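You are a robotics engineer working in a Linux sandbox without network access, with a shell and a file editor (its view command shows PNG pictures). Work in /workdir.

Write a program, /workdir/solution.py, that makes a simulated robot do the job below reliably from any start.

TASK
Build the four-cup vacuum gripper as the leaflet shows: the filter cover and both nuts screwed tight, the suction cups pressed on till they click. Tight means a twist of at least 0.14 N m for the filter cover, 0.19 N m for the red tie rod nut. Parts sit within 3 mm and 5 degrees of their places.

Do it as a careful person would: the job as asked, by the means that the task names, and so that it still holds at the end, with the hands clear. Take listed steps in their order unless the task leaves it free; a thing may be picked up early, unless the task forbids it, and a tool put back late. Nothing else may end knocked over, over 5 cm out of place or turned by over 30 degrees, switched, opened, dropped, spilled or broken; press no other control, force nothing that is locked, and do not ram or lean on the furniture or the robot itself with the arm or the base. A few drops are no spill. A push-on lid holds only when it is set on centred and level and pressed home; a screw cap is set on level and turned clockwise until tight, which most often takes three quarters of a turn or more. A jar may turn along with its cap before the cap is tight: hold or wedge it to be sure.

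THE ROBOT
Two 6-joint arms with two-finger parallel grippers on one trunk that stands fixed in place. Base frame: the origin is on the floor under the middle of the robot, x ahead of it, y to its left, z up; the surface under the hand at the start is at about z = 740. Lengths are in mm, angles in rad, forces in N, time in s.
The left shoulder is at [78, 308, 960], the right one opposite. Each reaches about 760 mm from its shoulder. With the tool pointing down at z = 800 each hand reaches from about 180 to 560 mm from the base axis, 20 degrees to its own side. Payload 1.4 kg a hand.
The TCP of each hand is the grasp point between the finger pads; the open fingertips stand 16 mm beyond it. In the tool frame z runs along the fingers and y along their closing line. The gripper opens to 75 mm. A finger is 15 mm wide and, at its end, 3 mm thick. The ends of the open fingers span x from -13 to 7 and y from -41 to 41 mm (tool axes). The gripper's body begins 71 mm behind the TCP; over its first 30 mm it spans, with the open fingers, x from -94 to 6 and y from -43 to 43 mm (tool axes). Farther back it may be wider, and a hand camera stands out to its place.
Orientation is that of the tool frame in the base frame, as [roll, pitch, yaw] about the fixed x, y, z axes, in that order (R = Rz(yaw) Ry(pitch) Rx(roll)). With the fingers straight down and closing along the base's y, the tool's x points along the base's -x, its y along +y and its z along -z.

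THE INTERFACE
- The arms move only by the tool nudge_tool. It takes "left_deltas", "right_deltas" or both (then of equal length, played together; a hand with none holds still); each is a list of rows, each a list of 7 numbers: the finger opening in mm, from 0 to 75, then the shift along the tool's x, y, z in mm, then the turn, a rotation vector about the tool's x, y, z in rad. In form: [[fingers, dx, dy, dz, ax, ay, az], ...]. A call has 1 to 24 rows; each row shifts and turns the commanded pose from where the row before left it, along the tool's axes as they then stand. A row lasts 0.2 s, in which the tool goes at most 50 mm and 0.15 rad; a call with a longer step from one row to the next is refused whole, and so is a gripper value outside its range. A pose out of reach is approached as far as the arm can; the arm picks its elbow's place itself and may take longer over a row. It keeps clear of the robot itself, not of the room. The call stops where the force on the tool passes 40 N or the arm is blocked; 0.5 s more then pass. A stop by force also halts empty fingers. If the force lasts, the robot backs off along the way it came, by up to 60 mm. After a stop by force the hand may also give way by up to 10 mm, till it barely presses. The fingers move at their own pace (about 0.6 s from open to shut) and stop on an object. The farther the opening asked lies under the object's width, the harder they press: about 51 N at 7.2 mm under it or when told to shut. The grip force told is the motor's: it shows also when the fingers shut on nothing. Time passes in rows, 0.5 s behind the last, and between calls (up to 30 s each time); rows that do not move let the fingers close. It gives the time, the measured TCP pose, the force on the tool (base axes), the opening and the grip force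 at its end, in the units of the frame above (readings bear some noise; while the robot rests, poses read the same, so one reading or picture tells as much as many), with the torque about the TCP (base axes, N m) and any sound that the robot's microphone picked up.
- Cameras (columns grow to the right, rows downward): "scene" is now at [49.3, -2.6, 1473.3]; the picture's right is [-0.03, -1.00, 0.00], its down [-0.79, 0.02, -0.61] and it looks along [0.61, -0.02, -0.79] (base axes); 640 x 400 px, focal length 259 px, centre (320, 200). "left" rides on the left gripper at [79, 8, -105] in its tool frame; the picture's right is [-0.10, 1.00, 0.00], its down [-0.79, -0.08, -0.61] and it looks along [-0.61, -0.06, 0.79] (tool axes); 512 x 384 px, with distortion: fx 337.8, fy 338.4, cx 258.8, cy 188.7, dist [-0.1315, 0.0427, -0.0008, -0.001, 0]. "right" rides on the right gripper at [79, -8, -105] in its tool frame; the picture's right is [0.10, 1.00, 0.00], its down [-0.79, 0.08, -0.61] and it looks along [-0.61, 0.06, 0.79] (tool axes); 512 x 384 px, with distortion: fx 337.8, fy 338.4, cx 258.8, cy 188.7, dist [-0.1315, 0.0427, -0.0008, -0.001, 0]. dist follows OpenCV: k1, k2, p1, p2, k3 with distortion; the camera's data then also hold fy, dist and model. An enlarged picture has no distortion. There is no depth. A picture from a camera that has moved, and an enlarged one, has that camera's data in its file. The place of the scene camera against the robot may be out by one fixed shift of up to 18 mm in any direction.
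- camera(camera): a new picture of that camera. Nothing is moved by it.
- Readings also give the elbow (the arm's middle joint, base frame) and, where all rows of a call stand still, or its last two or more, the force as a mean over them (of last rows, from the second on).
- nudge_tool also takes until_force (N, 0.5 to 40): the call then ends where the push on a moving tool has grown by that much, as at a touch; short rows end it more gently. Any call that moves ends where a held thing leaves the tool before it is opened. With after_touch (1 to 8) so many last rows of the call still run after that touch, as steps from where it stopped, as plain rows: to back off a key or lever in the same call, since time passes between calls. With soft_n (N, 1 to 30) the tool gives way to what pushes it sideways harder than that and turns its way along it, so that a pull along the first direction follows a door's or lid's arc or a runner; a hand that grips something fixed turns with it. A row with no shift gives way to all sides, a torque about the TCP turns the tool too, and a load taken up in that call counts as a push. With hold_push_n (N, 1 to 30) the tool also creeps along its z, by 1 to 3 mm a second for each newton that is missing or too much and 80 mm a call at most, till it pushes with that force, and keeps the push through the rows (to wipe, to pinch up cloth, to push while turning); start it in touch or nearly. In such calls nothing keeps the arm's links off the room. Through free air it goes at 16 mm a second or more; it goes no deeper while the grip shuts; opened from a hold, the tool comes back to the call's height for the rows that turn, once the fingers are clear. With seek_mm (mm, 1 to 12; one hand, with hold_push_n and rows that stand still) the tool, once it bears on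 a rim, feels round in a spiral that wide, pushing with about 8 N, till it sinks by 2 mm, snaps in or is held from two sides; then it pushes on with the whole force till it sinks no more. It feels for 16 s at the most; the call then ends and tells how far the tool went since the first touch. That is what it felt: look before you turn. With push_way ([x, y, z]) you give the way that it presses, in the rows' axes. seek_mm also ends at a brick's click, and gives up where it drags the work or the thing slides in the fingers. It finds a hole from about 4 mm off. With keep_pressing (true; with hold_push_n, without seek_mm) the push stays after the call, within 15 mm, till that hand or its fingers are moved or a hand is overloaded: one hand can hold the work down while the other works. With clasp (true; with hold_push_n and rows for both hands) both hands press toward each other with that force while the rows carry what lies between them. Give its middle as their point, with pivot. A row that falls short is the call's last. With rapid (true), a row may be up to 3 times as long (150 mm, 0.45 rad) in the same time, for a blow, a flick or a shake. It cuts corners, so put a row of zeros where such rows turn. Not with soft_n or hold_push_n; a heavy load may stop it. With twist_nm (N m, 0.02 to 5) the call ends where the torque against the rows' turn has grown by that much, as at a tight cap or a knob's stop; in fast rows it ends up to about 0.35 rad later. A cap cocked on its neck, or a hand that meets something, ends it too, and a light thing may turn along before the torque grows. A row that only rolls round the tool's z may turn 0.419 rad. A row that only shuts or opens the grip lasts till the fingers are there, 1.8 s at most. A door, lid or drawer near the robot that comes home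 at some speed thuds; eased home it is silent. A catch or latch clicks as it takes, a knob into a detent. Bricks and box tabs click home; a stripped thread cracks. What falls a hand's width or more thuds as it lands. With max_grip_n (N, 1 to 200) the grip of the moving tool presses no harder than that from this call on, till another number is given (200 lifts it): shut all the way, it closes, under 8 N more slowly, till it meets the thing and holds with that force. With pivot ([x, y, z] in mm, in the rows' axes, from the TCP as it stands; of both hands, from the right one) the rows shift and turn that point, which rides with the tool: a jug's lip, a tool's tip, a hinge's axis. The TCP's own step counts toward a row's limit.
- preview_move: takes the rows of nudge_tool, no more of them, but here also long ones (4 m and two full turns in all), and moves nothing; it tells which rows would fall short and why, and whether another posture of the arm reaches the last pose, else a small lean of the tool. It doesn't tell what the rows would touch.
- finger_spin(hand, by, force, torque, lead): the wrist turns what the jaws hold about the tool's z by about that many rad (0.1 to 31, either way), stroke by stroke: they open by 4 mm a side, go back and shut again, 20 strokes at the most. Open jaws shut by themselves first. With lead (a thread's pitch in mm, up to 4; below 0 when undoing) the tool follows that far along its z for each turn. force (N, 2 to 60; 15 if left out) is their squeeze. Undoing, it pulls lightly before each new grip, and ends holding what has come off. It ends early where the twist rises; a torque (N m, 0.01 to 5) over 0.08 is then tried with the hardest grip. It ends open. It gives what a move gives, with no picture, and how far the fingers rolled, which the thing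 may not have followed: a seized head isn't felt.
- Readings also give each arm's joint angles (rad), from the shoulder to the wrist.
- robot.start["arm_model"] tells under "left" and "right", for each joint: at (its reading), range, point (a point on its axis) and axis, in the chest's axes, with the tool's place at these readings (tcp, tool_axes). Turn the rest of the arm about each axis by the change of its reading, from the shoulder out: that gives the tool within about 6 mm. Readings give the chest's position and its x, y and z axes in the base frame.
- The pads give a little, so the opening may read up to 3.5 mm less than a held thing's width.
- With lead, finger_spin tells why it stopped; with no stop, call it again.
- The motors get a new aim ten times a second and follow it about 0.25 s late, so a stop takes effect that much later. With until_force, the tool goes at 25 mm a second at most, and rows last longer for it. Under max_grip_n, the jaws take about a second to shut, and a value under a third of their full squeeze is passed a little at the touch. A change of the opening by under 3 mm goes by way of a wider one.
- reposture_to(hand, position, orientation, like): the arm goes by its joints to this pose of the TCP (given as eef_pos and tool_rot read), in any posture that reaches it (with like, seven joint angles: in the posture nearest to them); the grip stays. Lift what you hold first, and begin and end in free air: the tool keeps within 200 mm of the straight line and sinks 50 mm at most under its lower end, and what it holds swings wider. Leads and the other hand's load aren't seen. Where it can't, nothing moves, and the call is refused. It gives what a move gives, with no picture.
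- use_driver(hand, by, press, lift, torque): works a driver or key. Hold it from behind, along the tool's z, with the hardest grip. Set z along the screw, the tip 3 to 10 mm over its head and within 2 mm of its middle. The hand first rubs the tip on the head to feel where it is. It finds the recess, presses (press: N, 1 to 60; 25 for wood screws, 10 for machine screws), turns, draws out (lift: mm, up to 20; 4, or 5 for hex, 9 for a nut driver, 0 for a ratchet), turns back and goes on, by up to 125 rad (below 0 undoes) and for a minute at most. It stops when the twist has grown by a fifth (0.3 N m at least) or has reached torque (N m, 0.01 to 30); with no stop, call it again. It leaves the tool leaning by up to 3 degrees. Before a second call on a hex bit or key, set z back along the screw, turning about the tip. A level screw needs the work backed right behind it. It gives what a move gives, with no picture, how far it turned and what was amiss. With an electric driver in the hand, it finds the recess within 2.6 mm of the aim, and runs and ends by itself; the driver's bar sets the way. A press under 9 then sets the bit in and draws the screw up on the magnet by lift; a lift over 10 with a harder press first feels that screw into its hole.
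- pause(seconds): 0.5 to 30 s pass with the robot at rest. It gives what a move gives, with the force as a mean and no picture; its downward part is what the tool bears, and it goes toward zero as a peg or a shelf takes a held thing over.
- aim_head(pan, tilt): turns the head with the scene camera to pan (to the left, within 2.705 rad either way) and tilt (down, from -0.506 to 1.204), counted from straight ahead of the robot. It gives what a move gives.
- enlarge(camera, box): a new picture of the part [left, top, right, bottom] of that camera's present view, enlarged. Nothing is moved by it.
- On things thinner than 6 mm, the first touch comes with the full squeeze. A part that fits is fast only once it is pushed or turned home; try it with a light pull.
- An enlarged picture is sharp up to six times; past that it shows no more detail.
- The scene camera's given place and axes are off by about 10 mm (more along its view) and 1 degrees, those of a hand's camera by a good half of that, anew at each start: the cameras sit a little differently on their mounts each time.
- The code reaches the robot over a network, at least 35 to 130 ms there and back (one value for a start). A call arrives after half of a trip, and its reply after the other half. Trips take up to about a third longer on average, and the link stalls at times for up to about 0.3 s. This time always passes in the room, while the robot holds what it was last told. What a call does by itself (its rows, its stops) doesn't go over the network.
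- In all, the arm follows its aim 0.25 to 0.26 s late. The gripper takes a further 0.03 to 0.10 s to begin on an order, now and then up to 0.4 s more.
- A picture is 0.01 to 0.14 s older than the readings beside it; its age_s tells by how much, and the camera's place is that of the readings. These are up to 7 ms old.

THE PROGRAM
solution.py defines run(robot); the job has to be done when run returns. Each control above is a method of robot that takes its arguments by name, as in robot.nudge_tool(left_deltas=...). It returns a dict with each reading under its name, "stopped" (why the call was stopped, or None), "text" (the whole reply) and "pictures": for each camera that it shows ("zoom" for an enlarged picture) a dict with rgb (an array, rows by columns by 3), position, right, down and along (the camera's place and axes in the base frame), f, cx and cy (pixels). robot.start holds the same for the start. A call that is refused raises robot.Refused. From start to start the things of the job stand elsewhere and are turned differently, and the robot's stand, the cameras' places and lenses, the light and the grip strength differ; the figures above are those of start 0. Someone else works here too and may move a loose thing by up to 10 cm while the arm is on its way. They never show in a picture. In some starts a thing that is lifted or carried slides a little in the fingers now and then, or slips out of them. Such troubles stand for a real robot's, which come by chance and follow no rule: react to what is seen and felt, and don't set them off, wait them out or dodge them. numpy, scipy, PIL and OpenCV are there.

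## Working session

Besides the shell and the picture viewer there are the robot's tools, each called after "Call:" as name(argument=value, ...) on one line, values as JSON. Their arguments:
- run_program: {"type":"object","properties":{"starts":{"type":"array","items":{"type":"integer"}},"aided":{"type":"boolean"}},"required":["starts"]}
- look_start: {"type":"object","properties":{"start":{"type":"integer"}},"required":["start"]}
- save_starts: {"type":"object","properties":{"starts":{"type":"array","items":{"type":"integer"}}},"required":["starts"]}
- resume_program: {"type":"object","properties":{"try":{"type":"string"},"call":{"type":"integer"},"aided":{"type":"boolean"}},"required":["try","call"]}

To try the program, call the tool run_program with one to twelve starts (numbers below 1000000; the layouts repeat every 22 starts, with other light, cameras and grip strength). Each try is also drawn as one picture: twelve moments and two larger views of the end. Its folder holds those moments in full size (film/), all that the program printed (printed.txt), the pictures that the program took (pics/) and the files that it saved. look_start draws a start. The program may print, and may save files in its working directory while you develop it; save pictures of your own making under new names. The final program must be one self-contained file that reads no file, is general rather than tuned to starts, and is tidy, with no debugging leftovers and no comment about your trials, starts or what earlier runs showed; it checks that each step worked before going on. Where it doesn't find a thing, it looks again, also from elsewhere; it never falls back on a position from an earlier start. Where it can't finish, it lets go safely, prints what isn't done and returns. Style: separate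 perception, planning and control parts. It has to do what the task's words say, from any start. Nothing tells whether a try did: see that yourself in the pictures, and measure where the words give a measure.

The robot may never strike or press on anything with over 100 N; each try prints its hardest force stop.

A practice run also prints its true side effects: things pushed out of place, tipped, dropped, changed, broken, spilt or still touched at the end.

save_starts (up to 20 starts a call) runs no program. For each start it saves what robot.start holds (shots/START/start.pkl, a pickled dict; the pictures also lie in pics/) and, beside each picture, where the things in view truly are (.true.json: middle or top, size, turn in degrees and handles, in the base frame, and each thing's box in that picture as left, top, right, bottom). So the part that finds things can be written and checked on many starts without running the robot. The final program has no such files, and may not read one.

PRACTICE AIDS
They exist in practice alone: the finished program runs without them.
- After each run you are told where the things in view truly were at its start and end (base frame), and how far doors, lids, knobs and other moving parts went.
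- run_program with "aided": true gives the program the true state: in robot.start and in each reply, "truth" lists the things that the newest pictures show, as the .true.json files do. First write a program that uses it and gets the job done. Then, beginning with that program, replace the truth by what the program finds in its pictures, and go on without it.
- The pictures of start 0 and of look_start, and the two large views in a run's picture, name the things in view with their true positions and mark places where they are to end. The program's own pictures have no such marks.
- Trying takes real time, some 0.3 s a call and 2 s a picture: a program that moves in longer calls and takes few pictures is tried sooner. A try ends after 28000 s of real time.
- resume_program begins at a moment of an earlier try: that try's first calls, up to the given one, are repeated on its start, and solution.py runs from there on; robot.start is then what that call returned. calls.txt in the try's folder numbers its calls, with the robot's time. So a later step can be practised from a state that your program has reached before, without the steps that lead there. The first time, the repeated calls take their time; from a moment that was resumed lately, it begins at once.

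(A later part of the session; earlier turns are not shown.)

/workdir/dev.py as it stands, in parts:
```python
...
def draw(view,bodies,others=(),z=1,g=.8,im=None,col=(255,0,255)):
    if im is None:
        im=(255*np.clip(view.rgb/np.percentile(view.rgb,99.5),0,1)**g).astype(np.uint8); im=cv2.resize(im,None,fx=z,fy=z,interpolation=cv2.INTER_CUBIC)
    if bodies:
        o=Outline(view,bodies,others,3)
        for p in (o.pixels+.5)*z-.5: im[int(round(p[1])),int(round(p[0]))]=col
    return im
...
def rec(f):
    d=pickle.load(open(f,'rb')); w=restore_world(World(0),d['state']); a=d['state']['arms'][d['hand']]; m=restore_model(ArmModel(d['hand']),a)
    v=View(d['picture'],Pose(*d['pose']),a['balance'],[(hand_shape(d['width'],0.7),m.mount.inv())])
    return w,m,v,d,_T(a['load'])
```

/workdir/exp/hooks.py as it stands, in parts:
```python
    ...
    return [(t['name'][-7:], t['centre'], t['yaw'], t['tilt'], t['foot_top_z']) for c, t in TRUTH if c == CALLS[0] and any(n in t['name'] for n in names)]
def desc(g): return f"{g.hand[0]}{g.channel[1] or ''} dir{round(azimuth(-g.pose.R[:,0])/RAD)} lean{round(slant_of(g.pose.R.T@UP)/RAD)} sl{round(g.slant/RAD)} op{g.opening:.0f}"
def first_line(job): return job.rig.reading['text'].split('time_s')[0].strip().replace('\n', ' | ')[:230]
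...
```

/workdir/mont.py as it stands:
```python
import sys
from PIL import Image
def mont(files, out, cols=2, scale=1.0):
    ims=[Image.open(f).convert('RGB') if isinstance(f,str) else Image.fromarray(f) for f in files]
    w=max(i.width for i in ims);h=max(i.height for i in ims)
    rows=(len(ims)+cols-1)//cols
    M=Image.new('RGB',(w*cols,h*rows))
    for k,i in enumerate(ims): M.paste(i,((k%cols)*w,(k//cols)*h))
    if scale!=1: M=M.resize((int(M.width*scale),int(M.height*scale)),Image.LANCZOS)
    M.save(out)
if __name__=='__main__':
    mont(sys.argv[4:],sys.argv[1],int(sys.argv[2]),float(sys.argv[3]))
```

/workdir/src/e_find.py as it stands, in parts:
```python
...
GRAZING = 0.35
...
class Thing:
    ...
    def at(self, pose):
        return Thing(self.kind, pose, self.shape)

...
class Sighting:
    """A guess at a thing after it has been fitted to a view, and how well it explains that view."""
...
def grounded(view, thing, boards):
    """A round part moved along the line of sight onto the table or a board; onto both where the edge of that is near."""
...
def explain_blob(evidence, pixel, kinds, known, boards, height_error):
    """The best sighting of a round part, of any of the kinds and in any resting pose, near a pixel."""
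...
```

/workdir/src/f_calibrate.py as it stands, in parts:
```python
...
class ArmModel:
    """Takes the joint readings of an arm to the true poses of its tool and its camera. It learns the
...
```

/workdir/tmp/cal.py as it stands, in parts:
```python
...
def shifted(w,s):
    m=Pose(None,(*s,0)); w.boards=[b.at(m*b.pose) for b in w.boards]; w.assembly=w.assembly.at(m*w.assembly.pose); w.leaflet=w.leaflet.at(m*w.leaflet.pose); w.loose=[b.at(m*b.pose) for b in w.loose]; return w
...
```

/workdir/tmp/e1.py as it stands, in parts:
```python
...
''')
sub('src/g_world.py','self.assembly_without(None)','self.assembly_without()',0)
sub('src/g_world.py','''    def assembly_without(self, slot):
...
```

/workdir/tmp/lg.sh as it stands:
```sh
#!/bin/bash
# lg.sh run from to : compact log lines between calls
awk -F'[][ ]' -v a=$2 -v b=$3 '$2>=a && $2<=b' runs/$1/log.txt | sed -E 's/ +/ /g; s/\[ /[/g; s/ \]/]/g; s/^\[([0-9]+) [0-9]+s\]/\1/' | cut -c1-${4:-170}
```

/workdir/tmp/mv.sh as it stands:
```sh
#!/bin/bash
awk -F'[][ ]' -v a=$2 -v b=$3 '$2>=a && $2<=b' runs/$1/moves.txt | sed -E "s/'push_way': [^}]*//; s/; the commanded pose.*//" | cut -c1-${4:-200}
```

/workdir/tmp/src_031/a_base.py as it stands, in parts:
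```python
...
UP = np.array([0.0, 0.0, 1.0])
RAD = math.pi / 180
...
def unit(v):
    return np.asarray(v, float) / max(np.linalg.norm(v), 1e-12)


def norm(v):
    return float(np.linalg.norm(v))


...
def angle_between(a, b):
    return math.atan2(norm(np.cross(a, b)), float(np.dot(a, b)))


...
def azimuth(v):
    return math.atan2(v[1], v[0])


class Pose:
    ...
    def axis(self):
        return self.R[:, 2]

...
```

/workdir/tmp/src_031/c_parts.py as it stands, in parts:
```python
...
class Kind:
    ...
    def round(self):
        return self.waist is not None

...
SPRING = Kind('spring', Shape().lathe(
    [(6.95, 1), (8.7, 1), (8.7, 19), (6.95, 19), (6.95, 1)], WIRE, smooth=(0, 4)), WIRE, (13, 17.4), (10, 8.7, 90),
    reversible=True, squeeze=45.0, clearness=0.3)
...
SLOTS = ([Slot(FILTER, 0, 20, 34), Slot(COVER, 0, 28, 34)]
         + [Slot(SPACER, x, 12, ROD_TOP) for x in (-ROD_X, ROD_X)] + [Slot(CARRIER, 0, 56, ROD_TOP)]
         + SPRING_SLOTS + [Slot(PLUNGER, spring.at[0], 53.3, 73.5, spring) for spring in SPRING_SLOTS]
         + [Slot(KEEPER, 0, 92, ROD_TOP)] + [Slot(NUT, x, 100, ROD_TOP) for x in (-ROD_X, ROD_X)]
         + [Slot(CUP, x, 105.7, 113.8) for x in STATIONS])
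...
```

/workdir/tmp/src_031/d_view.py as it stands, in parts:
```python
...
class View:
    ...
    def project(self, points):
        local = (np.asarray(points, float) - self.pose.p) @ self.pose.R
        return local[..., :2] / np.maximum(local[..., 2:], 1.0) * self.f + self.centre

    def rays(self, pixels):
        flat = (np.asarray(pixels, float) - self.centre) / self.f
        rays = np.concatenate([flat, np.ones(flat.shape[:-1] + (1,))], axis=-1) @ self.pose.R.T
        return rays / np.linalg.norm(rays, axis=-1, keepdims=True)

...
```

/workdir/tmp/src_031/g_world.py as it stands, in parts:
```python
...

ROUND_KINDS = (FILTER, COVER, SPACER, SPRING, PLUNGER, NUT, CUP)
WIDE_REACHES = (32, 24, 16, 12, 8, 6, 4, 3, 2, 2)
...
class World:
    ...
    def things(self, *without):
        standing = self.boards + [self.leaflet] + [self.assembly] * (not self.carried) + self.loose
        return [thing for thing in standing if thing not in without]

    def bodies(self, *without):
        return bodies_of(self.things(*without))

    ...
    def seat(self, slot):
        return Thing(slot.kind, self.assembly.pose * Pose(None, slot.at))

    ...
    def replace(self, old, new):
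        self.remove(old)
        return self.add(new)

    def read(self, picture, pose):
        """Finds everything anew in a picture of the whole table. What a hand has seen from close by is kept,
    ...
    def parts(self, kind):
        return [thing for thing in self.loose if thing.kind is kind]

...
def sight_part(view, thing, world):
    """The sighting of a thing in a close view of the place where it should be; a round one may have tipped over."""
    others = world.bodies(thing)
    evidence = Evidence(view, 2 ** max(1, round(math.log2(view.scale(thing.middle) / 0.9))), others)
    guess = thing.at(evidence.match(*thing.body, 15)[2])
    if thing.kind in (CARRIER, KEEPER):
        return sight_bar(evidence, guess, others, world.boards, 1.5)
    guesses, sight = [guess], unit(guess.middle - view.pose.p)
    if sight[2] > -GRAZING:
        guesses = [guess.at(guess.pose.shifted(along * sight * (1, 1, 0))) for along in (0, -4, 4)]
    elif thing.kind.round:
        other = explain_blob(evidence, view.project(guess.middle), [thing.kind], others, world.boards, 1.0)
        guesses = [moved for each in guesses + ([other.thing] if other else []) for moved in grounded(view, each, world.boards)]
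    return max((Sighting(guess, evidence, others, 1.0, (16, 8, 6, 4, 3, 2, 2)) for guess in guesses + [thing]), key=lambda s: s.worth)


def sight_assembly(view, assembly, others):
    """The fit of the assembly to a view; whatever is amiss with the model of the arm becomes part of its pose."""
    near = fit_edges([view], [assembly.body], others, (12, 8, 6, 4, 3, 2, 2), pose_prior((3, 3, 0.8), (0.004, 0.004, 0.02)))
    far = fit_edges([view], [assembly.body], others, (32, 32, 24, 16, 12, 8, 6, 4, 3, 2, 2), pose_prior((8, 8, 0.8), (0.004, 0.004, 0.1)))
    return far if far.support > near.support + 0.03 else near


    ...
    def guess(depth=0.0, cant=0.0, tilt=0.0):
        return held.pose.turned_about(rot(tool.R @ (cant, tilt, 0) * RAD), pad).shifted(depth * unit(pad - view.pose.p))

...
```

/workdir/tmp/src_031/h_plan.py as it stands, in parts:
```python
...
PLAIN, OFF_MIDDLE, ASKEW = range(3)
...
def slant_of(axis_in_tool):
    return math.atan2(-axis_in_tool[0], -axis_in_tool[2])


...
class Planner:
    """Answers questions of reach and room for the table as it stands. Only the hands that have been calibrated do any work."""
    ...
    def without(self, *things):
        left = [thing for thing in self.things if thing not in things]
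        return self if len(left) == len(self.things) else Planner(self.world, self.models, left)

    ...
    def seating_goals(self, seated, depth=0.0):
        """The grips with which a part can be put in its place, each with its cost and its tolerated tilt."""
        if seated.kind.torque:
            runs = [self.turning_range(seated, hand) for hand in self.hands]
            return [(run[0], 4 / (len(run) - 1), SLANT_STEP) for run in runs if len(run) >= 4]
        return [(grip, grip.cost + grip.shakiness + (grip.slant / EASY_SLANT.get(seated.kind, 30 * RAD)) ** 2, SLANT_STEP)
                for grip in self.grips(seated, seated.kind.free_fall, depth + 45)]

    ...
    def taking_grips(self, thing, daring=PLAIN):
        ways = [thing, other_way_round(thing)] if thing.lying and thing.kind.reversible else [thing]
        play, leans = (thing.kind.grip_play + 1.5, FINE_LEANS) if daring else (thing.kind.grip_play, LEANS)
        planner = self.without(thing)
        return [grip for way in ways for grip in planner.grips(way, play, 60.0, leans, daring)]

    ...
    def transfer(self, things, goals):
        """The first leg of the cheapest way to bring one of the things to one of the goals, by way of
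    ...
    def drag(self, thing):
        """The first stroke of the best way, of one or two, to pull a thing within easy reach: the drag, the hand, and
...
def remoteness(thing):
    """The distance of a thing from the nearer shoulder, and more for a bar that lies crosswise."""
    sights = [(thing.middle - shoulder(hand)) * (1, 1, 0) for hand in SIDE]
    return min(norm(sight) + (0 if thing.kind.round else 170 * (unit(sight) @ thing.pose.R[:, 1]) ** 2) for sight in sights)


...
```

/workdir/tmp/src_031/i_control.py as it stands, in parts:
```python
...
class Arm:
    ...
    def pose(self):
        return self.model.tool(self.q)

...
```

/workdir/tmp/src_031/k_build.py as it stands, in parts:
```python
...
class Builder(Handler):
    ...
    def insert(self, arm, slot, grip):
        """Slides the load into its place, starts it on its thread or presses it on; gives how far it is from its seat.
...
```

View /workdir/tmp/a.png

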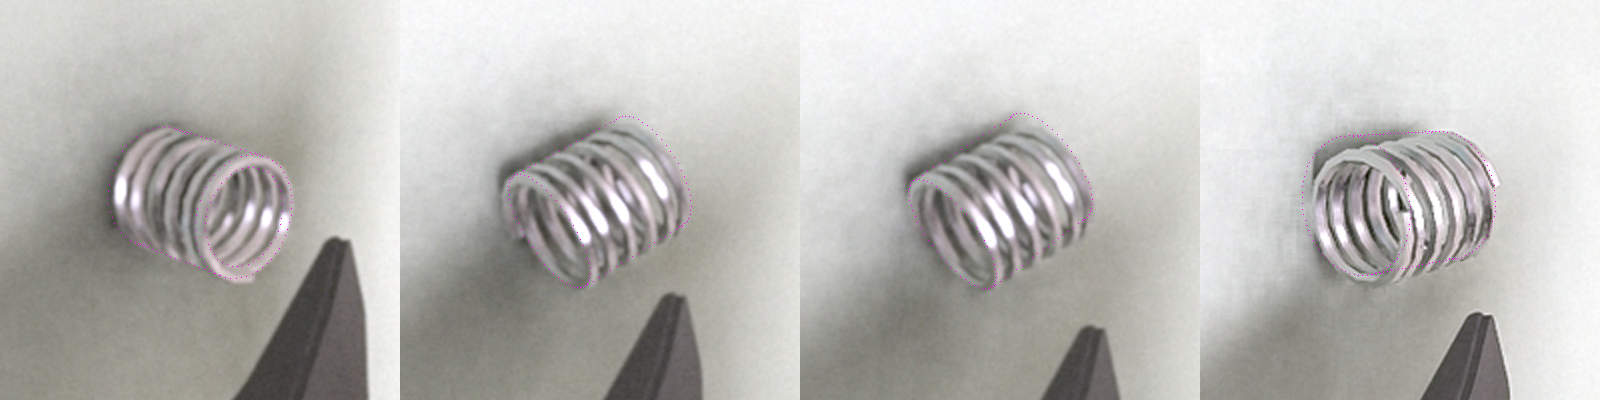

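```bash
cd /workdir && cat tmp/resight.py; tmp/mv.sh 031_start109 655 665 150; tmp/mv.sh 031_start109 752 762 150;  tmp/mv.sh 031_start109 791 800 150; sed -n '232,238p' runs/031_start109/log.txt | cut -c1-170
```

```text
import sys; sys.path.insert(0,'/workdir')
from dev import *
import re
def arr(s): return np.array(s.split(),float)
part,parts=int(sys.argv[1]),int(sys.argv[2]); i=0
for f in sorted(sum([glob.glob(f'/workdir/runs/{r}*/v*_sight.pkl') for r in sys.argv[3:]],[])):
    i+=1
    if i%parts!=part: continue
    c=int(f.split('/v')[-1][:4]); run=f.split('/')[-2]
    line=[l for l in open(os.path.dirname(f)+'/log.txt') if l.startswith(f'[{c} ') and '] sight' in l]
    if not line: continue
    m=re.match(r'\[.*?\] sight (\D+?) (-?\d\.\d+) (-?[\d.]+) \[(.*?)\] \[(.*?)\] ?(?:TRUE\[(.*?)\])?',line[0]); kind=KINDS[m.group(1)]
    w,mod,v,d,load=rec(f)
    c3=[t for t in w.things() if t.kind is kind]
    thing=min(c3,key=lambda t:angle_between(t.middle-v.pose.p,v.rays(v.size/2)))
    t0=time.time(); s=sight_part(v,thing,w); dp=s.thing.pose.p-thing.pose.p; old=arr(m.group(4))
    if norm(dp-old)>1.5 or s.fit.support<0.4: print(run,c,kind.name,'old',m.group(2),m.group(3),old,'new',round(s.fit.support,2),round(float(s.share),2),dp,'lying' if s.thing.lying else '','TRUE',m.group(6),'elev',round(-unit(thing.middle-v.pose.p)[2],2),'%.1fs'%(time.time()-t0),flush=True)
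[656 1052.5] nudge l 1 {'max_grip_n': 20.0} p [774.0, 360.8, 808.2] F [-0.3, -0.16, 0.03] T [-0.02, 0.07, -0.01] w 0.0 12.5 
[657 1054.3] nudge l 6  p [771.0, 363.6, 782.4] F [-1.3, 0.0, 1.5] T [0.0, 0.01, 0.02] w 0.0 12.2 
[658 1055.8] nudge l 4  p [769.6, 364.2, 771.5] F [-0.1, 0.2, 0.2] T [-0.01, 0.0, -0.02] w 0.0 12.5 
[659 1057.2] nudge l 4  p [768.6, 363.1, 761.0] F [-0.9, -0.5, 2.7] T [0.0, 0.0, 0.01] w 0.0 12.5 
[660 1059.9] nudge l 10  p [696.1, 362.0, 743.2] F [3.4, 0.2, -0.7] T [-0.01, 0.01, -0.04] w 0.0 12.3 
[661 1061.3] nudge l 4  p [697.6, 363.1, 744.7] F [0.6, -0.3, 0.5] T [0.01, 0.06, 0.0] w 0.0 13.1 
[662 1063.6] nudge l 8  p [695.6, 362.6, 775.2] F [1.5, -0.5, -0.3] T [-0.02, 0.0, 0.03] w 0.0 12.4 
[663 1069.2] nudge l 24  p [259.7, 640.8, 1127.0] F [-0.3, -1.4, -1.3] T [0.05, 0.01, 0.0] w 0.0 12.2 
[664 1071.0] nudge l 6  p [135.0, 584.2, 1153.2] F [0.0, -0.6, -0.7] T [0.03, -0.02, -0.02] w 0.0 12.5 
[665 1072.2] aim_h r 0 {'pan': 0.757, 'tilt': 1.0} p [344.8, -239.5, 1152.8] F [0.6, 0.2, -1.1] T [0.02, 0.02, -0.01] w 75.0 0.1 
[753 1200.3] nudge l 1 {'max_grip_n': 20.0} p [748.3, 379.2, 803.9] F [-0.19, -0.07, 0.05] T [-0.02, -0.02, 0.02] w 0.0 5.8 
[754 1202.2] nudge l 6  p [741.2, 384.2, 783.3] F [3.9, -0.4, -0.5] T [0.03, 0.05, 0.04] w 0.0 6.0 
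[755 1203.6] nudge l 4  p [740.4, 384.6, 777.0] F [0.9, -0.4, -0.4] T [-0.01, 0.03, 0.0] w 0.0 5.6 
[756 1205.1] nudge l 4  p [740.9, 384.4, 767.4] F [-0.9, -0.2, 0.2] T [-0.03, -0.01, -0.03] w 0.0 5.8 
[757 1206.5] nudge l 4  p [740.7, 384.3, 759.4] F [-1.0, -0.4, 2.4] T [-0.01, -0.03, 0.02] w 0.0 5.8 
[758 1209.2] nudge l 10  p [667.2, 384.0, 743.0] F [1.5, 0.6, 1.0] T [0.02, 0.01, 0.0] w 0.0 6.2 
[759 1210.7] nudge l 4  p [667.2, 385.0, 743.7] F [-0.2, -0.8, -0.7] T [0.0, 0.0, 0.02] w 0.0 5.4 
[760 1212.9] nudge l 8  p [666.3, 384.6, 777.5] F [0.0, -0.4, -1.1] T [-0.04, -0.05, -0.01] w 0.0 5.3 
[761 1218.5] nudge l 24  p [231.5, 634.6, 1131.6] F [0.9, 0.7, 0.7] T [0.03, -0.01, 0.02] w 0.0 6.1 
[762 1220.2] nudge l 5  p [137.1, 583.3, 1153.4] F [-0.6, -0.5, 0.0] T [-0.04, -0.01, 0.01] w 0.0 5.8 
[792 1261.8] nudge l 1 {'max_grip_n': 20.0} p [741.3, 378.8, 801.3] F [-0.11, -0.1, -0.05] T [-0.02, -0.02, 0.01] w 0.0 1.5 
[793 1263.4] nudge l 5  p [743.7, 382.4, 782.6] F [0.0, -0.2, -0.2] T [0.03, 0.03, 0.01] w 0.0 1.9 
[794 1264.9] nudge l 4  p [739.7, 383.2, 773.8] F [0.1, 0.3, 0.0] T [0.01, -0.01, 0.03] w 0.0 1.1 
[795 1266.3] nudge l 4  p [740.0, 384.6, 776.1] F [-0.1, 0.3, -0.2] T [0.0, 0.03, -0.01] w 0.0 1.3 
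[796 1267.8] nudge l 4  p [744.8, 384.7, 780.1] F [0.2, 0.3, 0.3] T [0.01, -0.02, 0.02] w 0.0 1.8 
[797 1269.7] nudge l 6  p [740.8, 384.2, 765.8] F [-0.3, -0.2, 0.5] T [0.02, -0.02, 0.0] w 0.0 1.8 
[798 1271.1] nudge l 4  p [740.4, 384.7, 766.0] F [0.9, 0.8, -0.4] T [-0.01, 0.0, 0.0] w 0.0 1.9 
[799 1272.6] nudge l 4  p [738.7, 383.1, 761.4] F [-0.7, 0.2, 0.7] T [-0.01, -0.06, 0.0] w 0.0 1.9 
[800 1275.2] nudge l 10  p [665.0, 383.3, 744.8] F [1.7, 1.4, -0.5] T [0.01, -0.04, 0.01] w 0.0 1.9 
[791 1258s] sight spring 0.44 0.23 [-2.44  3.07  0.83] [-4.7 -1.8 -3.4] TRUE[ 4.8 18.   0.4] tilt90 yaw102.0
[793 1263s] again [-2.65  1.83 -3.73] [ 0.1 -0.  -0.2]
[794 1265s] again [1.42 1.04 4.99] [ 0.  -0.5 -0.2]
[796 1268s] again [ -3.51  -0.48 -10.17] [0.1 0.9 0.2]
[797 1270s] again [0.37 0.08 4.01] [-0.3 -0.3 -0.1]
[828 1306s] SURVEY missing [] 
[828 1306s] PLAN DRAG [749.32 364.21 748.72] left 0.0 [-70.   0.   0.] [ 0.75  0.43 -0.5 ] [679.32 364.21 748.72] 112 0 drag
```

```bash
cd /workdir && cat > tmp/x.py <<'E'
import sys; sys.path.insert(0,'/workdir')
from tmp.ed import *
sub('src/g_world.py','explain_blob(evidence, view.project(guess.middle)','explain_blob(evidence, evidence.view.project(guess.middle)')
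E
./py tmp/x.py; (./py tmp/resight.py 0 2 031 > tmp/o0 &  ./py tmp/resight.py 1 2 031 > tmp/o1; wait); sleep 5; cat tmp/o0 tmp/o1 | sort | cut -c1-200
```

```text
031_start109 655 spring old 0.51 0.51 [-4.05  2.96 -0.01] new 0.58 0.48 [-6.18  3.89 -0.05]  TRUE  3.9 16.1  0.  elev 0.68 0.2s
031_start109 692 spring old 0.34 0.21 [-6.54  2.8   0.3 ] new 0.49 0.37 [-7.22  4.18  1.53] lying TRUE  7.7 17.1  0.2 elev 0.66 0.2s
031_start109 722 spring old 0.36 0.19 [-6.84  1.93  0.22] new 0.52 0.35 [-16.5   12.71   1.09] lying TRUE  7.8 17.8  0.3 elev 0.67 0.2s
031_start109 752 spring old 0.39 0.24 [-7.05  2.44  0.42] new 0.57 0.35 [-16.36  13.11   0.72] lying TRUE  7.2 17.1  0.4 elev 0.68 0.2s
031_start109 791 spring old 0.44 0.23 [-2.44  3.07  0.83] new 0.51 0.37 [-14.14  12.79   0.5 ] lying TRUE  4.8 18.   0.4 elev 0.72 0.2s
031_start109 833 spring old 0.4 0.22 [-7.55  1.71  0.97] new 0.53 0.37 [-19.33  11.34   0.14] lying TRUE  5.7 16.9  0.3 elev 0.67 0.2s
031_start42 457 spacer old 0.54 0.55 [-0.21  0.55  0.15] new 0.58 0.54 [ 0.69 -0.85  2.37]  TRUE -7.5  5.9  1.3 elev 0.94 0.3s
031_start42 524 spacer old 0.0 0.0 [  40.79 -304.28  -10.51] new 0.34 0.03 [-9.76 17.25  0.45] lying TRUE -62. 230. -12. elev 1.0 0.3s
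031_start42 634 spacer old 0.6 0.54 [ 2.07 -0.31  0.89] new 0.63 0.54 [ 1.21 -0.34  2.72]  TRUE -7.9  7.1  0.4 elev 0.84 0.3s
031_start45 620 spring old 0.56 0.36 [ 1.57  3.16 -0.02] new 0.54 0.4 [ 2.44  5.17 -0.09]  TRUE  -0.1 -10.1   0.  elev 0.42 0.3s
031_start46 523 spring old 0.51 0.32 [ 2.57  0.1  -0.01] new 0.7 0.38 [11.92 -9.02  0.63] lying TRUE -16.3  -1.1   0.  elev 0.76 0.4s
031_start46 606 spring old 0.65 0.17 [-1.03 -0.26 -0.06] new 0.65 0.23 [-0.87  5.44 -0.35] lying TRUE -12.6  -0.7   0.3 elev 1.0 0.2s
031_start48 574 spring old 0.0 0.0 [446.24  -4.3   -8.  ] new 0.05 -0.3 [-7.24  5.3   0.  ]  TRUE -246.   47.    0. elev 0.89 0.2s
031_start48 722 spring old 0.64 0.49 [ 0.93  2.24 -0.05] new 0.59 0.54 [1.27 3.75 0.03]  TRUE -8.6 -5.3  0.  elev 0.44 0.3s
031_start58 117 suction cup old 0.0 0.0 [1740.1  2280.82    0.01] new 0.0 -0.57 [16.2  17.47  0.  ]  TRUE None elev 0.89 0.3s
031_start87 713 spring old 0.49 0.37 [-2.32 -3.54  0.63] new 0.57 0.44 [-8.07  7.49 -8.58]  TRUE -14.7  -2.7   1.6 elev 0.73 0.2s
031_start87 751 spring old 0.0 0.0 [-10666.47  14744.16 -23884.96] new 0.51 0.3 [-15.43   7.42  -0.22] lying TRUE  10159.2 -14560.   23942.3 elev 0.75 0.2s
031_start87 782 spring old 0.38 0.13 [-1.46  0.87 -0.12] new 0.5 0.28 [-14.17   7.58  -0.89] lying TRUE -14.5  -5.8   0.3 elev 0.77 0.2s
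031_start87 813 spring old 0.33 0.16 [-3.82  0.36  0.32] new 0.5 0.25 [-14.71   7.2   -0.51] lying TRUE -12.7  -5.5   0.5 elev 0.76 0.2s
031_start87 843 spring old 0.38 0.18 [-2.14  0.91  0.2 ] new 0.55 0.31 [-15.78   7.54   0.3 ] lying TRUE -14.4  -6.1   0.3 elev 0.76 0.2s
031_start87 873 spring old 0.4 0.16 [-2.23  0.75  0.06] new 0.5 0.31 [-14.92   7.47  -0.56] lying TRUE -14.3  -5.8   0.4 elev 0.76 0.2s
031_start87 903 spring old 0.35 0.16 [-3.67  0.87  0.78] new 0.49 0.28 [-14.57   8.03  -0.16] lying TRUE -12.7  -5.8   0.4 elev 0.75 0.2s
031_start87 933 spring old 0.31 0.17 [-4.19 -0.22  0.5 ] new 0.5 0.28 [-14.14   7.06  -0.77] lying TRUE -12.7  -5.    0.4 elev 0.77 0.2s
```

```bash
cd /workdir && tmp/lg.sh 031_start46 520 560 190; echo; tmp/lg.sh 031_start46 600 615 190; cat > tmp/x2.py <<'E'
import sys; sys.path.insert(0,'/workdir')
from dev import *
ims=[]
for a in sys.argv[1:]:
    r,c,k=a.split('/'); w,m,v,d,_=rec(glob.glob(f'runs/{r.replace("_","_start")}/v{int(c):04d}_sight.pkl')[0])
    t=min([t for t in w.things() if k in t.kind.name],key=lambda t:angle_between(t.middle-v.pose.p,v.rays(v.size/2))); s=sight_part(v,t,w); others=w.bodies(t)
    print(a,t.middle,t.pose.axis,'->',s.thing.middle,s.thing.pose.axis,round(s.fit.support,2),round(s.worth))
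    im=draw(v,[s.thing.body],others,2); im=np.pad(im,((200,200),(200,200),(0,0))); u,vv=(v.project(s.thing.middle)*2).astype(int)+200; ims.append(im[vv-160:vv+160,u-160:u+160])
while len(ims)%3: ims.append(0*ims[0])
cv2.imwrite('tmp/a.png',np.vstack([np.hstack(ims[k:k+3]) for k in range(0,len(ims),3)])[...,::-1])
E
./py tmp/x2.py 031_46/523/spring 031_46/606/spring 031_42/457/spacer 031_42/634/spacer 031_45/620/spring 031_48/722/spring
```

```text
523 sight spring 0.51 0.32 [2.57 0.1 -0.01] [-0.2 -0. 0.] TRUE[-16.3 -1.1 0.] tilt0 yaw162.0
526 at grip [0.56 0.23 -0.41] [0.1 -0.2 0.1]
530 load 0.53 [0.68 0.1 -0.01] [-0. -0. 0.] at [-1.28 0.09 8.78] 17.0 TRUE[-15.6 0.1 -0.2] tilt1 yaw162.0
534 assembly 0.65 516 [0.23 0.69 -0.12] [-0. -0.1 -0.1] TRUE[-13.9 -2.9 0.1] tilt0 yaw-129.0
537 assembly 0.65 492 [0.37 -0.32 -0.19] [-0. -0.1 -0.] TRUE[-14.2 -2.6 0.2] tilt0 yaw-129.0
538 load 0.52 [-0.04 -0.05 0.] [-0. -0. 0.] at [-1.32 0.04 8.78] 17.0 TRUE[-15.2 -2.7 0.] tilt0 yaw-168.0
541 before [0. 0. 0.] [0.23 -0.28 2.17] [0. 0.1 -0.3]
542 tap [-0.68 1.12 -7.51] [0.1 0. -0.1] [-1.1, -1.0, 1.5]
543 SHORT spring 0.0 [-0.68 0.91 0.02] [0.1 -0.1 0.1] [-0.7, -1.1, 1.9]
548 assembly 0.67 523 [-0.25 0.48 -0.21] [0. -0. 0.2] TRUE[-14. -3. 0.2] tilt0 yaw-129.0
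548 VERIFY spring 0.0 0.64 TRUE[-15. -2.7 0.3] tilt0 yaw-168.0
548 CHECKPOINT before spring -120.0
548 PLAN spring [641.45 -56.73 750.] r dir15 lean42 sl42 op34 > r dir60 lean42 sl42 op34 1.5 stop
552 sight spring 0.49 0.44 [3.03 1.8 -0.01] [0.1 -0.1 0.] TRUE[-17.5 -3. 0.] tilt0 yaw-88.0
555 at grip [0.7 -0.84 -0.08] [0.2 -0. -0.3]
559 load 0.46 [0. -0.06 0.] [-0. 0. 0.] at [1.02 -0.06 9.31] 16.5 TRUE[-17. -2.4 -0.] tilt1 yaw-89.0

602 assembly 0.66 558 [-0.32 -0.64 -0.33] [0. 0.1 -0.] TRUE[-13.4 -2.1 0.3] tilt0 yaw-129.0
602 VERIFY spring -0.8 0.67 TRUE[-15.6 -1.7 0.4] tilt0 yaw-58.0
602 CHECKPOINT before spring 120.0
602 PLAN spring [329.67 -390.01 748.68] r dir-90 lean-30 sl59 op34 > r dir60 lean54 sl54 op34 1.9 stop
606 sight spring 0.65 0.17 [-1.03 -0.26 -0.06] [0.4 -0. 0.2] TRUE[-12.6 -0.7 0.3] tilt90 yaw178.0
609 at grip [0.54 -0.74 -1.22] [0.1 0.1 0.1]
613 load 0.49 [1.18 -0.05 -0.01] [0. -0. -0.] at [-2.37 -0.05 11.01] 16.7 TRUE[-12.8 -0.8 -0.3] tilt91 yaw179.0
031_46/523/spring [ 588.7  -275.04  758.  ] [-0. -0.  1.] -> [ 599.83 -274.08  748.94] [-0.08  1.    0.03] 0.7 451
031_46/606/spring [ 329.67 -390.01  748.68] [ 0.01  1.   -0.01] -> [ 328.74 -384.57  748.7 ] [0.   1.   0.02] 0.65 364
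031_42/457/spacer [311.99 648.72 760.51] [ 0.01 -0.01  1.  ] -> [312.21 648.   762.88] [-0.01 -0.    1.  ] 0.58 1081
031_42/634/spacer [310.84 569.33 760.76] [ 0.01 -0.01  1.  ] -> [311.62 569.   763.48] [-0.01 -0.01  1.  ] 0.63 1424
031_45/620/spring [ 748.55 -215.12  750.  ] [0. 0. 1.] -> [ 751.19 -209.96  749.9 ] [ 0.02 -0.    1.  ] 0.54 495
031_48/722/spring [ 350.65 -179.    750.  ] [0. 0. 1.] -> [ 351.92 -175.2   750.03] [0. 0. 1.] 0.59 676
```

View /workdir/tmp/a.png

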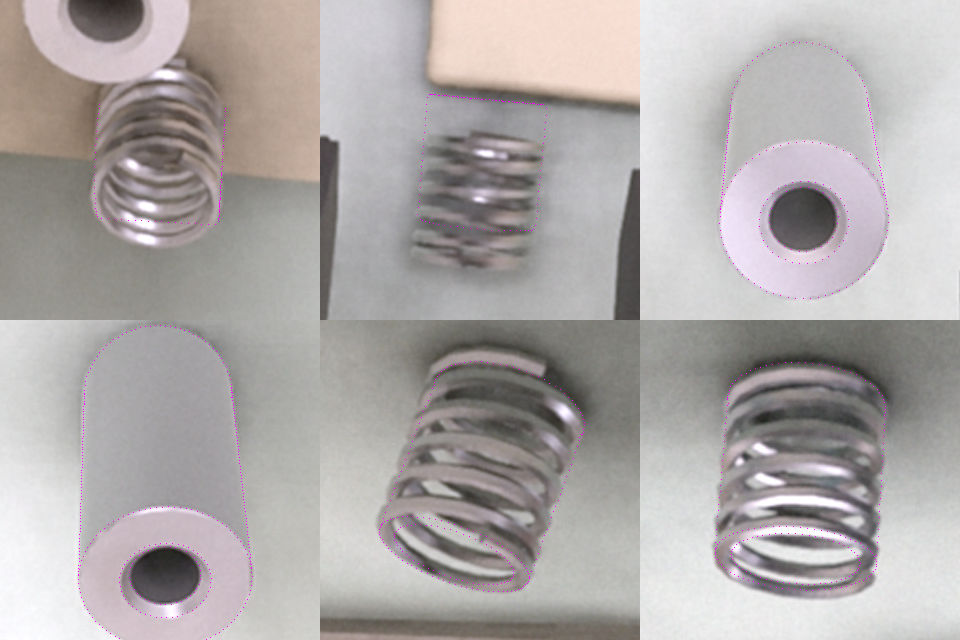

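```bash
cd /workdir && cat > tmp/x.py <<'E'
import sys; sys.path.insert(0,'/workdir')
from tmp.ed import *
cut('src/g_world.py','    guesses, sight = [guess], unit(','\n\ndef sight_assembly','''
    def best_of(guesses):
        return max((Sighting(guess, evidence, others, 1.0, (16, 8, 6, 4, 3, 2, 2)) for guess in guesses), key=lambda s: s.worth)

    sight = unit(guess.middle - view.pose.p)
    if sight[2] > -GRAZING:
        return best_of([guess.at(guess.pose.shifted(along * sight * (1, 1, 0))) for along in (0, -4, 4)] + [thing])
    if not thing.kind.round:
        return best_of([guess, thing])
    expected = best_of([*grounded(view, guess, world.boards), thing])
    other = explain_blob(evidence, evidence.view.project(guess.middle), [thing.kind], others, world.boards, 1.0)
    rival = best_of([other.thing]) if other else expected
    RIVALS.append((expected, rival))  #dev
    return rival if rival.worth > 1.35 * max(expected.worth, 0) + 40 else expected
''')
sub('src/g_world.py','ROUND_KINDS = (','RIVALS = []  #dev\nROUND_KINDS = (')
s=open('tmp/resight.py').read()
s=s[:s.index('    t0=time')]+'''    RIVALS.clear(); s=sight_part(v,thing,w)
    if RIVALS:
        e,r=RIVALS[0]; ang=math.degrees(math.acos(min(1,abs(e.thing.pose.axis@r.thing.pose.axis))))
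        if r.worth>1.15*e.worth and (ang>10 or norm(e.thing.middle-r.thing.middle)>2): print(run,c,kind.name,'exp',round(e.worth),round(e.fit.support,2),round(float(e.share),2),'L'*e.thing.lying,'riv',round(r.worth),round(r.fit.support,2),round(float(r.share),2),'L'*r.thing.lying,round(ang),(r.thing.middle-e.thing.middle).round(1),'TAKEN'*(s is r),line[0].split('TRUE')[-1].strip()[-45:],flush=True)
'''
open('tmp/rival.py','w').write(s)
E
./py tmp/x.py; (./py tmp/rival.py 0 2 031 026 025 > tmp/o0 &  ./py tmp/rival.py 1 2 031 026 025 > tmp/o1; wait); sleep 5; cat tmp/o0 tmp/o1 | sort | cut -c1-200
```

```text
Traceback (most recent call last):
  File "/workdir/tmp/rival.py", line 19, in <module>
    if r.worth>1.15*e.worth and (ang>10 or norm(e.thing.middle-r.thing.middle)>2): print(run,c,kind.name,'exp',round(e.worth),round(e.fit.support,2),round(float(e.share),2),'L'*e.thing.lying,'riv',round(r.worth),round(r.fit.support,2),round(float(r.share),2),'L'*r.thing.lying,round(ang),(r.thing.middle-e.thing.middle).round(1),'TAKEN'*(s is r),line[0].split('TRUE')[-1].strip()[-45:],flush=True)
                                                                                                                                                                             ~~~^~~~~~~~~~~~~~
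TypeError: can't multiply sequence by non-int of type 'numpy.bool'
Traceback (most recent call last):
  File "/workdir/tmp/rival.py", line 19, in <module>
    if r.worth>1.15*e.worth and (ang>10 or norm(e.thing.middle-r.thing.middle)>2): print(run,c,kind.name,'exp',round(e.worth),round(e.fit.support,2),round(float(e.share),2),'L'*e.thing.lying,'riv',round(r.worth),round(r.fit.support,2),round(float(r.share),2),'L'*r.thing.lying,round(ang),(r.thing.middle-e.thing.middle).round(1),'TAKEN'*(s is r),line[0].split('TRUE')[-1].strip()[-45:],flush=True)
                                                                                                                                                                             ~~~^~~~~~~~~~~~~~
TypeError: can't multiply sequence by non-int of type 'numpy.bool'
```

```bash
cd /workdir && sed -i "s/'L'\*e.thing.lying/'L'*int(e.thing.lying)/; s/'L'\*r.thing.lying/'L'*int(r.thing.lying)/" tmp/rival.py; (./py tmp/rival.py 0 2 031 026 025 > tmp/o0 &  ./py tmp/rival.py 1 2 031 026 025 > tmp/o1; wait); sleep 5; cat tmp/o0 tmp/o1 | sort | cut -c1-200
```

```text
025_start26 162 filter element exp -440 0.07 -0.23  riv 0 0.0 0.0  0 [ 28.4 -15.   -0. ]  [-2117.2  -971.7     8. ] tilt0 yaw-96.0
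025_start30 1503 suction cup exp 1089 0.31 0.65  riv 2168 0.76 0.86 L 70 [-0.3  1.2  0.4] TAKEN .31 0.65 [-2.82  4.72 -0.27] [ 0.2 -0.5 -0. ]
025_start30 403 spring exp -91 0.29 0.04  riv -54 0.32 0.02 L 87 [-1.7 -0.5 -1.1]  [-439.2   13.5    0. ] tilt0 yaw135.0
025_start30 542 spring exp 360 0.48 0.38 L riv 418 0.5 0.33  88 [1.2 0.9 1.7]  [8.5 2.  0.7] tilt90 yaw-86.0
025_start31 1570 suction cup exp -42 0.14 0.25  riv 1345 0.59 0.78 L 71 [ 7.1 -0.7 -2.4] TAKEN [-115.7 -903.2  105.5] tilt0 yaw-155.0
026_start27 75 suction cup exp -1552 0.11 -0.49  riv 227 0.3 0.25  0 [ 0.4 30.9  0.1] TAKEN 0 0.0 [-700.43 1973.47    0.01] [0.1 0.  0. ]
026_start53 1153 nut exp -46 0.0 -0.03  riv -10 0.43 -0.01  0 [6.4 9.1 0. ]  [  208.3 -1865.6    -0.5] tilt0 yaw88.0
031_start109 692 spring exp 83 0.34 0.21 L riv 339 0.49 0.37 L 14 [ 1.5  1.7 -0. ] TAKEN [ 7.7 17.1  0.2] tilt90 yaw103.0
031_start109 722 spring exp 87 0.36 0.19 L riv 365 0.52 0.35 L 81 [2.8 2.1 0.1] TAKEN [ 7.8 17.8  0.3] tilt90 yaw103.0
031_start109 752 spring exp 157 0.39 0.24 L riv 404 0.57 0.35 L 84 [ 2.5  1.7 -0.3] TAKEN [ 7.2 17.1  0.4] tilt90 yaw103.0
031_start109 791 spring exp 210 0.44 0.23 L riv 372 0.51 0.37 L 80 [ 1.2  1.4 -0.5] TAKEN [ 4.8 18.   0.4] tilt90 yaw102.0
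031_start109 833 spring exp 154 0.4 0.22 L riv 375 0.53 0.37 L 79 [ 1.2  1.3 -0.4] TAKEN [ 5.7 16.9  0.3] tilt90 yaw102.0
031_start42 524 spacer exp -349 0.05 -0.02 L riv -50 0.34 0.03 L 49 [-7.5 12.5  0. ]  [-62. 230. -12.] tilt90 yaw-36.0
031_start87 713 spring exp 358 0.49 0.37 L riv 566 0.57 0.44  85 [-2.   1.8  1.6] TAKEN [-14.7  -2.7   1.6] tilt0 yaw-124.0
031_start87 751 spring exp -6 0.36 0.11 L riv 321 0.51 0.3 L 89 [-2.3  2.1 -0.6] TAKEN [ 10159.2 -14560.   23942.3] tilt0 yaw164.0
031_start87 782 spring exp 29 0.38 0.13 L riv 256 0.5 0.28 L 88 [ 0.4  0.9 -0.6] TAKEN [-14.5  -5.8   0.3] tilt90 yaw-75.0
031_start87 813 spring exp 27 0.33 0.16 L riv 229 0.5 0.25 L 88 [ 1.9  1.6 -0.2] TAKEN [-12.7  -5.5   0.5] tilt90 yaw-75.0
031_start87 843 spring exp 94 0.38 0.18 L riv 356 0.55 0.31 L 86 [-0.4  0.5 -0.1] TAKEN [-14.4  -6.1   0.3] tilt90 yaw-75.0
031_start87 873 spring exp 71 0.4 0.16 L riv 271 0.5 0.31 L 87 [ 0.5  0.7 -0.1] TAKEN [-14.3  -5.8   0.4] tilt90 yaw-75.0
031_start87 903 spring exp 41 0.35 0.16 L riv 245 0.49 0.28 L 89 [ 1.9  1.5 -0.4] TAKEN [-12.7  -5.8   0.4] tilt90 yaw-75.0
031_start87 933 spring exp 8 0.31 0.17 L riv 298 0.5 0.28 L 90 [ 2.8  1.3 -0.5] TAKEN [-12.7  -5.    0.4] tilt90 yaw-75.0
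```

```bash
cd /workdir && cat > tmp/x.py <<'E'
import sys; sys.path.insert(0,'/workdir')
from dev import *
def desc(g): return f"{g.hand[0]}{g.channel[1] or ''} dir{round(azimuth(-g.pose.R[:,0])/RAD)} lean{round(slant_of(g.pose.R.T@UP)/RAD)} sl{round(g.slant/RAD)} op{g.opening:.0f}"
for a in sys.argv[1:]:
    r,c=a.split('/'); w,m,v,d,_=rec(glob.glob(f'runs/{r.replace("_","_start")}/v{int(c):04d}_sight.pkl')[0])
    t=min(w.parts(SPRING),key=lambda t:norm(t.middle-v.pose.p)); s=sight_part(v,t,w); t=w.replace(t,s.thing)
    M={'left':m,'right':ArmModel('right')}; P=Planner(w,M,w.things()); slot=[s for s in SLOTS if s not in w.filled][0]
    goals=P.seating_goals(w.seat(slot),slot.depth); leg=P.transfer([t],goals)
    print(a,t.middle,t.pose.axis,round(remoteness(t)),leg and (round(leg[0],2),desc(leg[2]),desc(leg[3])),[len(P.taking_grips(t,k)) for k in (PLAIN,ASKEW)],[(o.kind.name,(o.middle-t.middle).round()) for o in w.things(t) if norm(o.middle-t.middle)<230])
    dr=P.without(t).drag(t); print('   drag',dr and (dr[0].stroke,dr[2].axis))
E
./py tmp/x.py 031_87/713 031_87/782 031_109/655 031_109/752
```

```text
031_87/713 [790.64 364.5  750.  ] [0.01 0.   1.  ] 733 None [0, 0] [('suction cup', array([-132.,   56.,    2.])), ('plunger', array([-201.,   -1.,   20.]))]
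   drag (array([-103.92,  -60.  ,    0.  ]), array([ 0.72, -0.19, -0.67]))
031_87/782 [763.9  339.72 748.15] [0.94 0.35 0.02] 705 (np.float64(3.89), 'l dir5 lean51 sl-40 op30', 'l dir30 lean-36 sl-36 op34') [0, 2] [('suction cup', array([-105.,   80.,    4.])), ('suction cup', array([ -69., -196.,    4.])), ('plunger', array([-175.,   24.,   22.]))]
   drag (array([-120.,    0.,    0.]), array([ 0.72,  0.19, -0.67]))
031_109/655 [774.13 343.87 749.99] [-0.    0.01  1.  ] 715 None [0, 0] [('suction cup', array([-128.,   53.,    2.])), ('plunger', array([-198.,   -3.,   20.]))]
   drag (array([-103.92,  -60.  ,    0.  ]), array([ 0.74,  0.  , -0.67]))
031_109/752 [746.3  368.55 748.35] [ 0.99  0.08 -0.06] 690 None [0, 0] [('suction cup', array([-100.,   29.,    4.])), ('plunger', array([-170.,  -27.,   22.])), ('plunger', array([-223.,   20.,   22.]))]
   drag (array([-67.61, -18.12,   0.  ]), array([ 0.75,  0.43, -0.5 ]))
```

```bash
cd /workdir && python3 - <<'E'
import cv2
im=cv2.imread('runs/031_start87/v0747_scan.jpg'); print(im.shape); cv2.imwrite('tmp/a.png',cv2.resize(im,None,fx=.7,fy=.7,interpolation=cv2.INTER_AREA))
E
```

```text
(692, 2272, 3)
```

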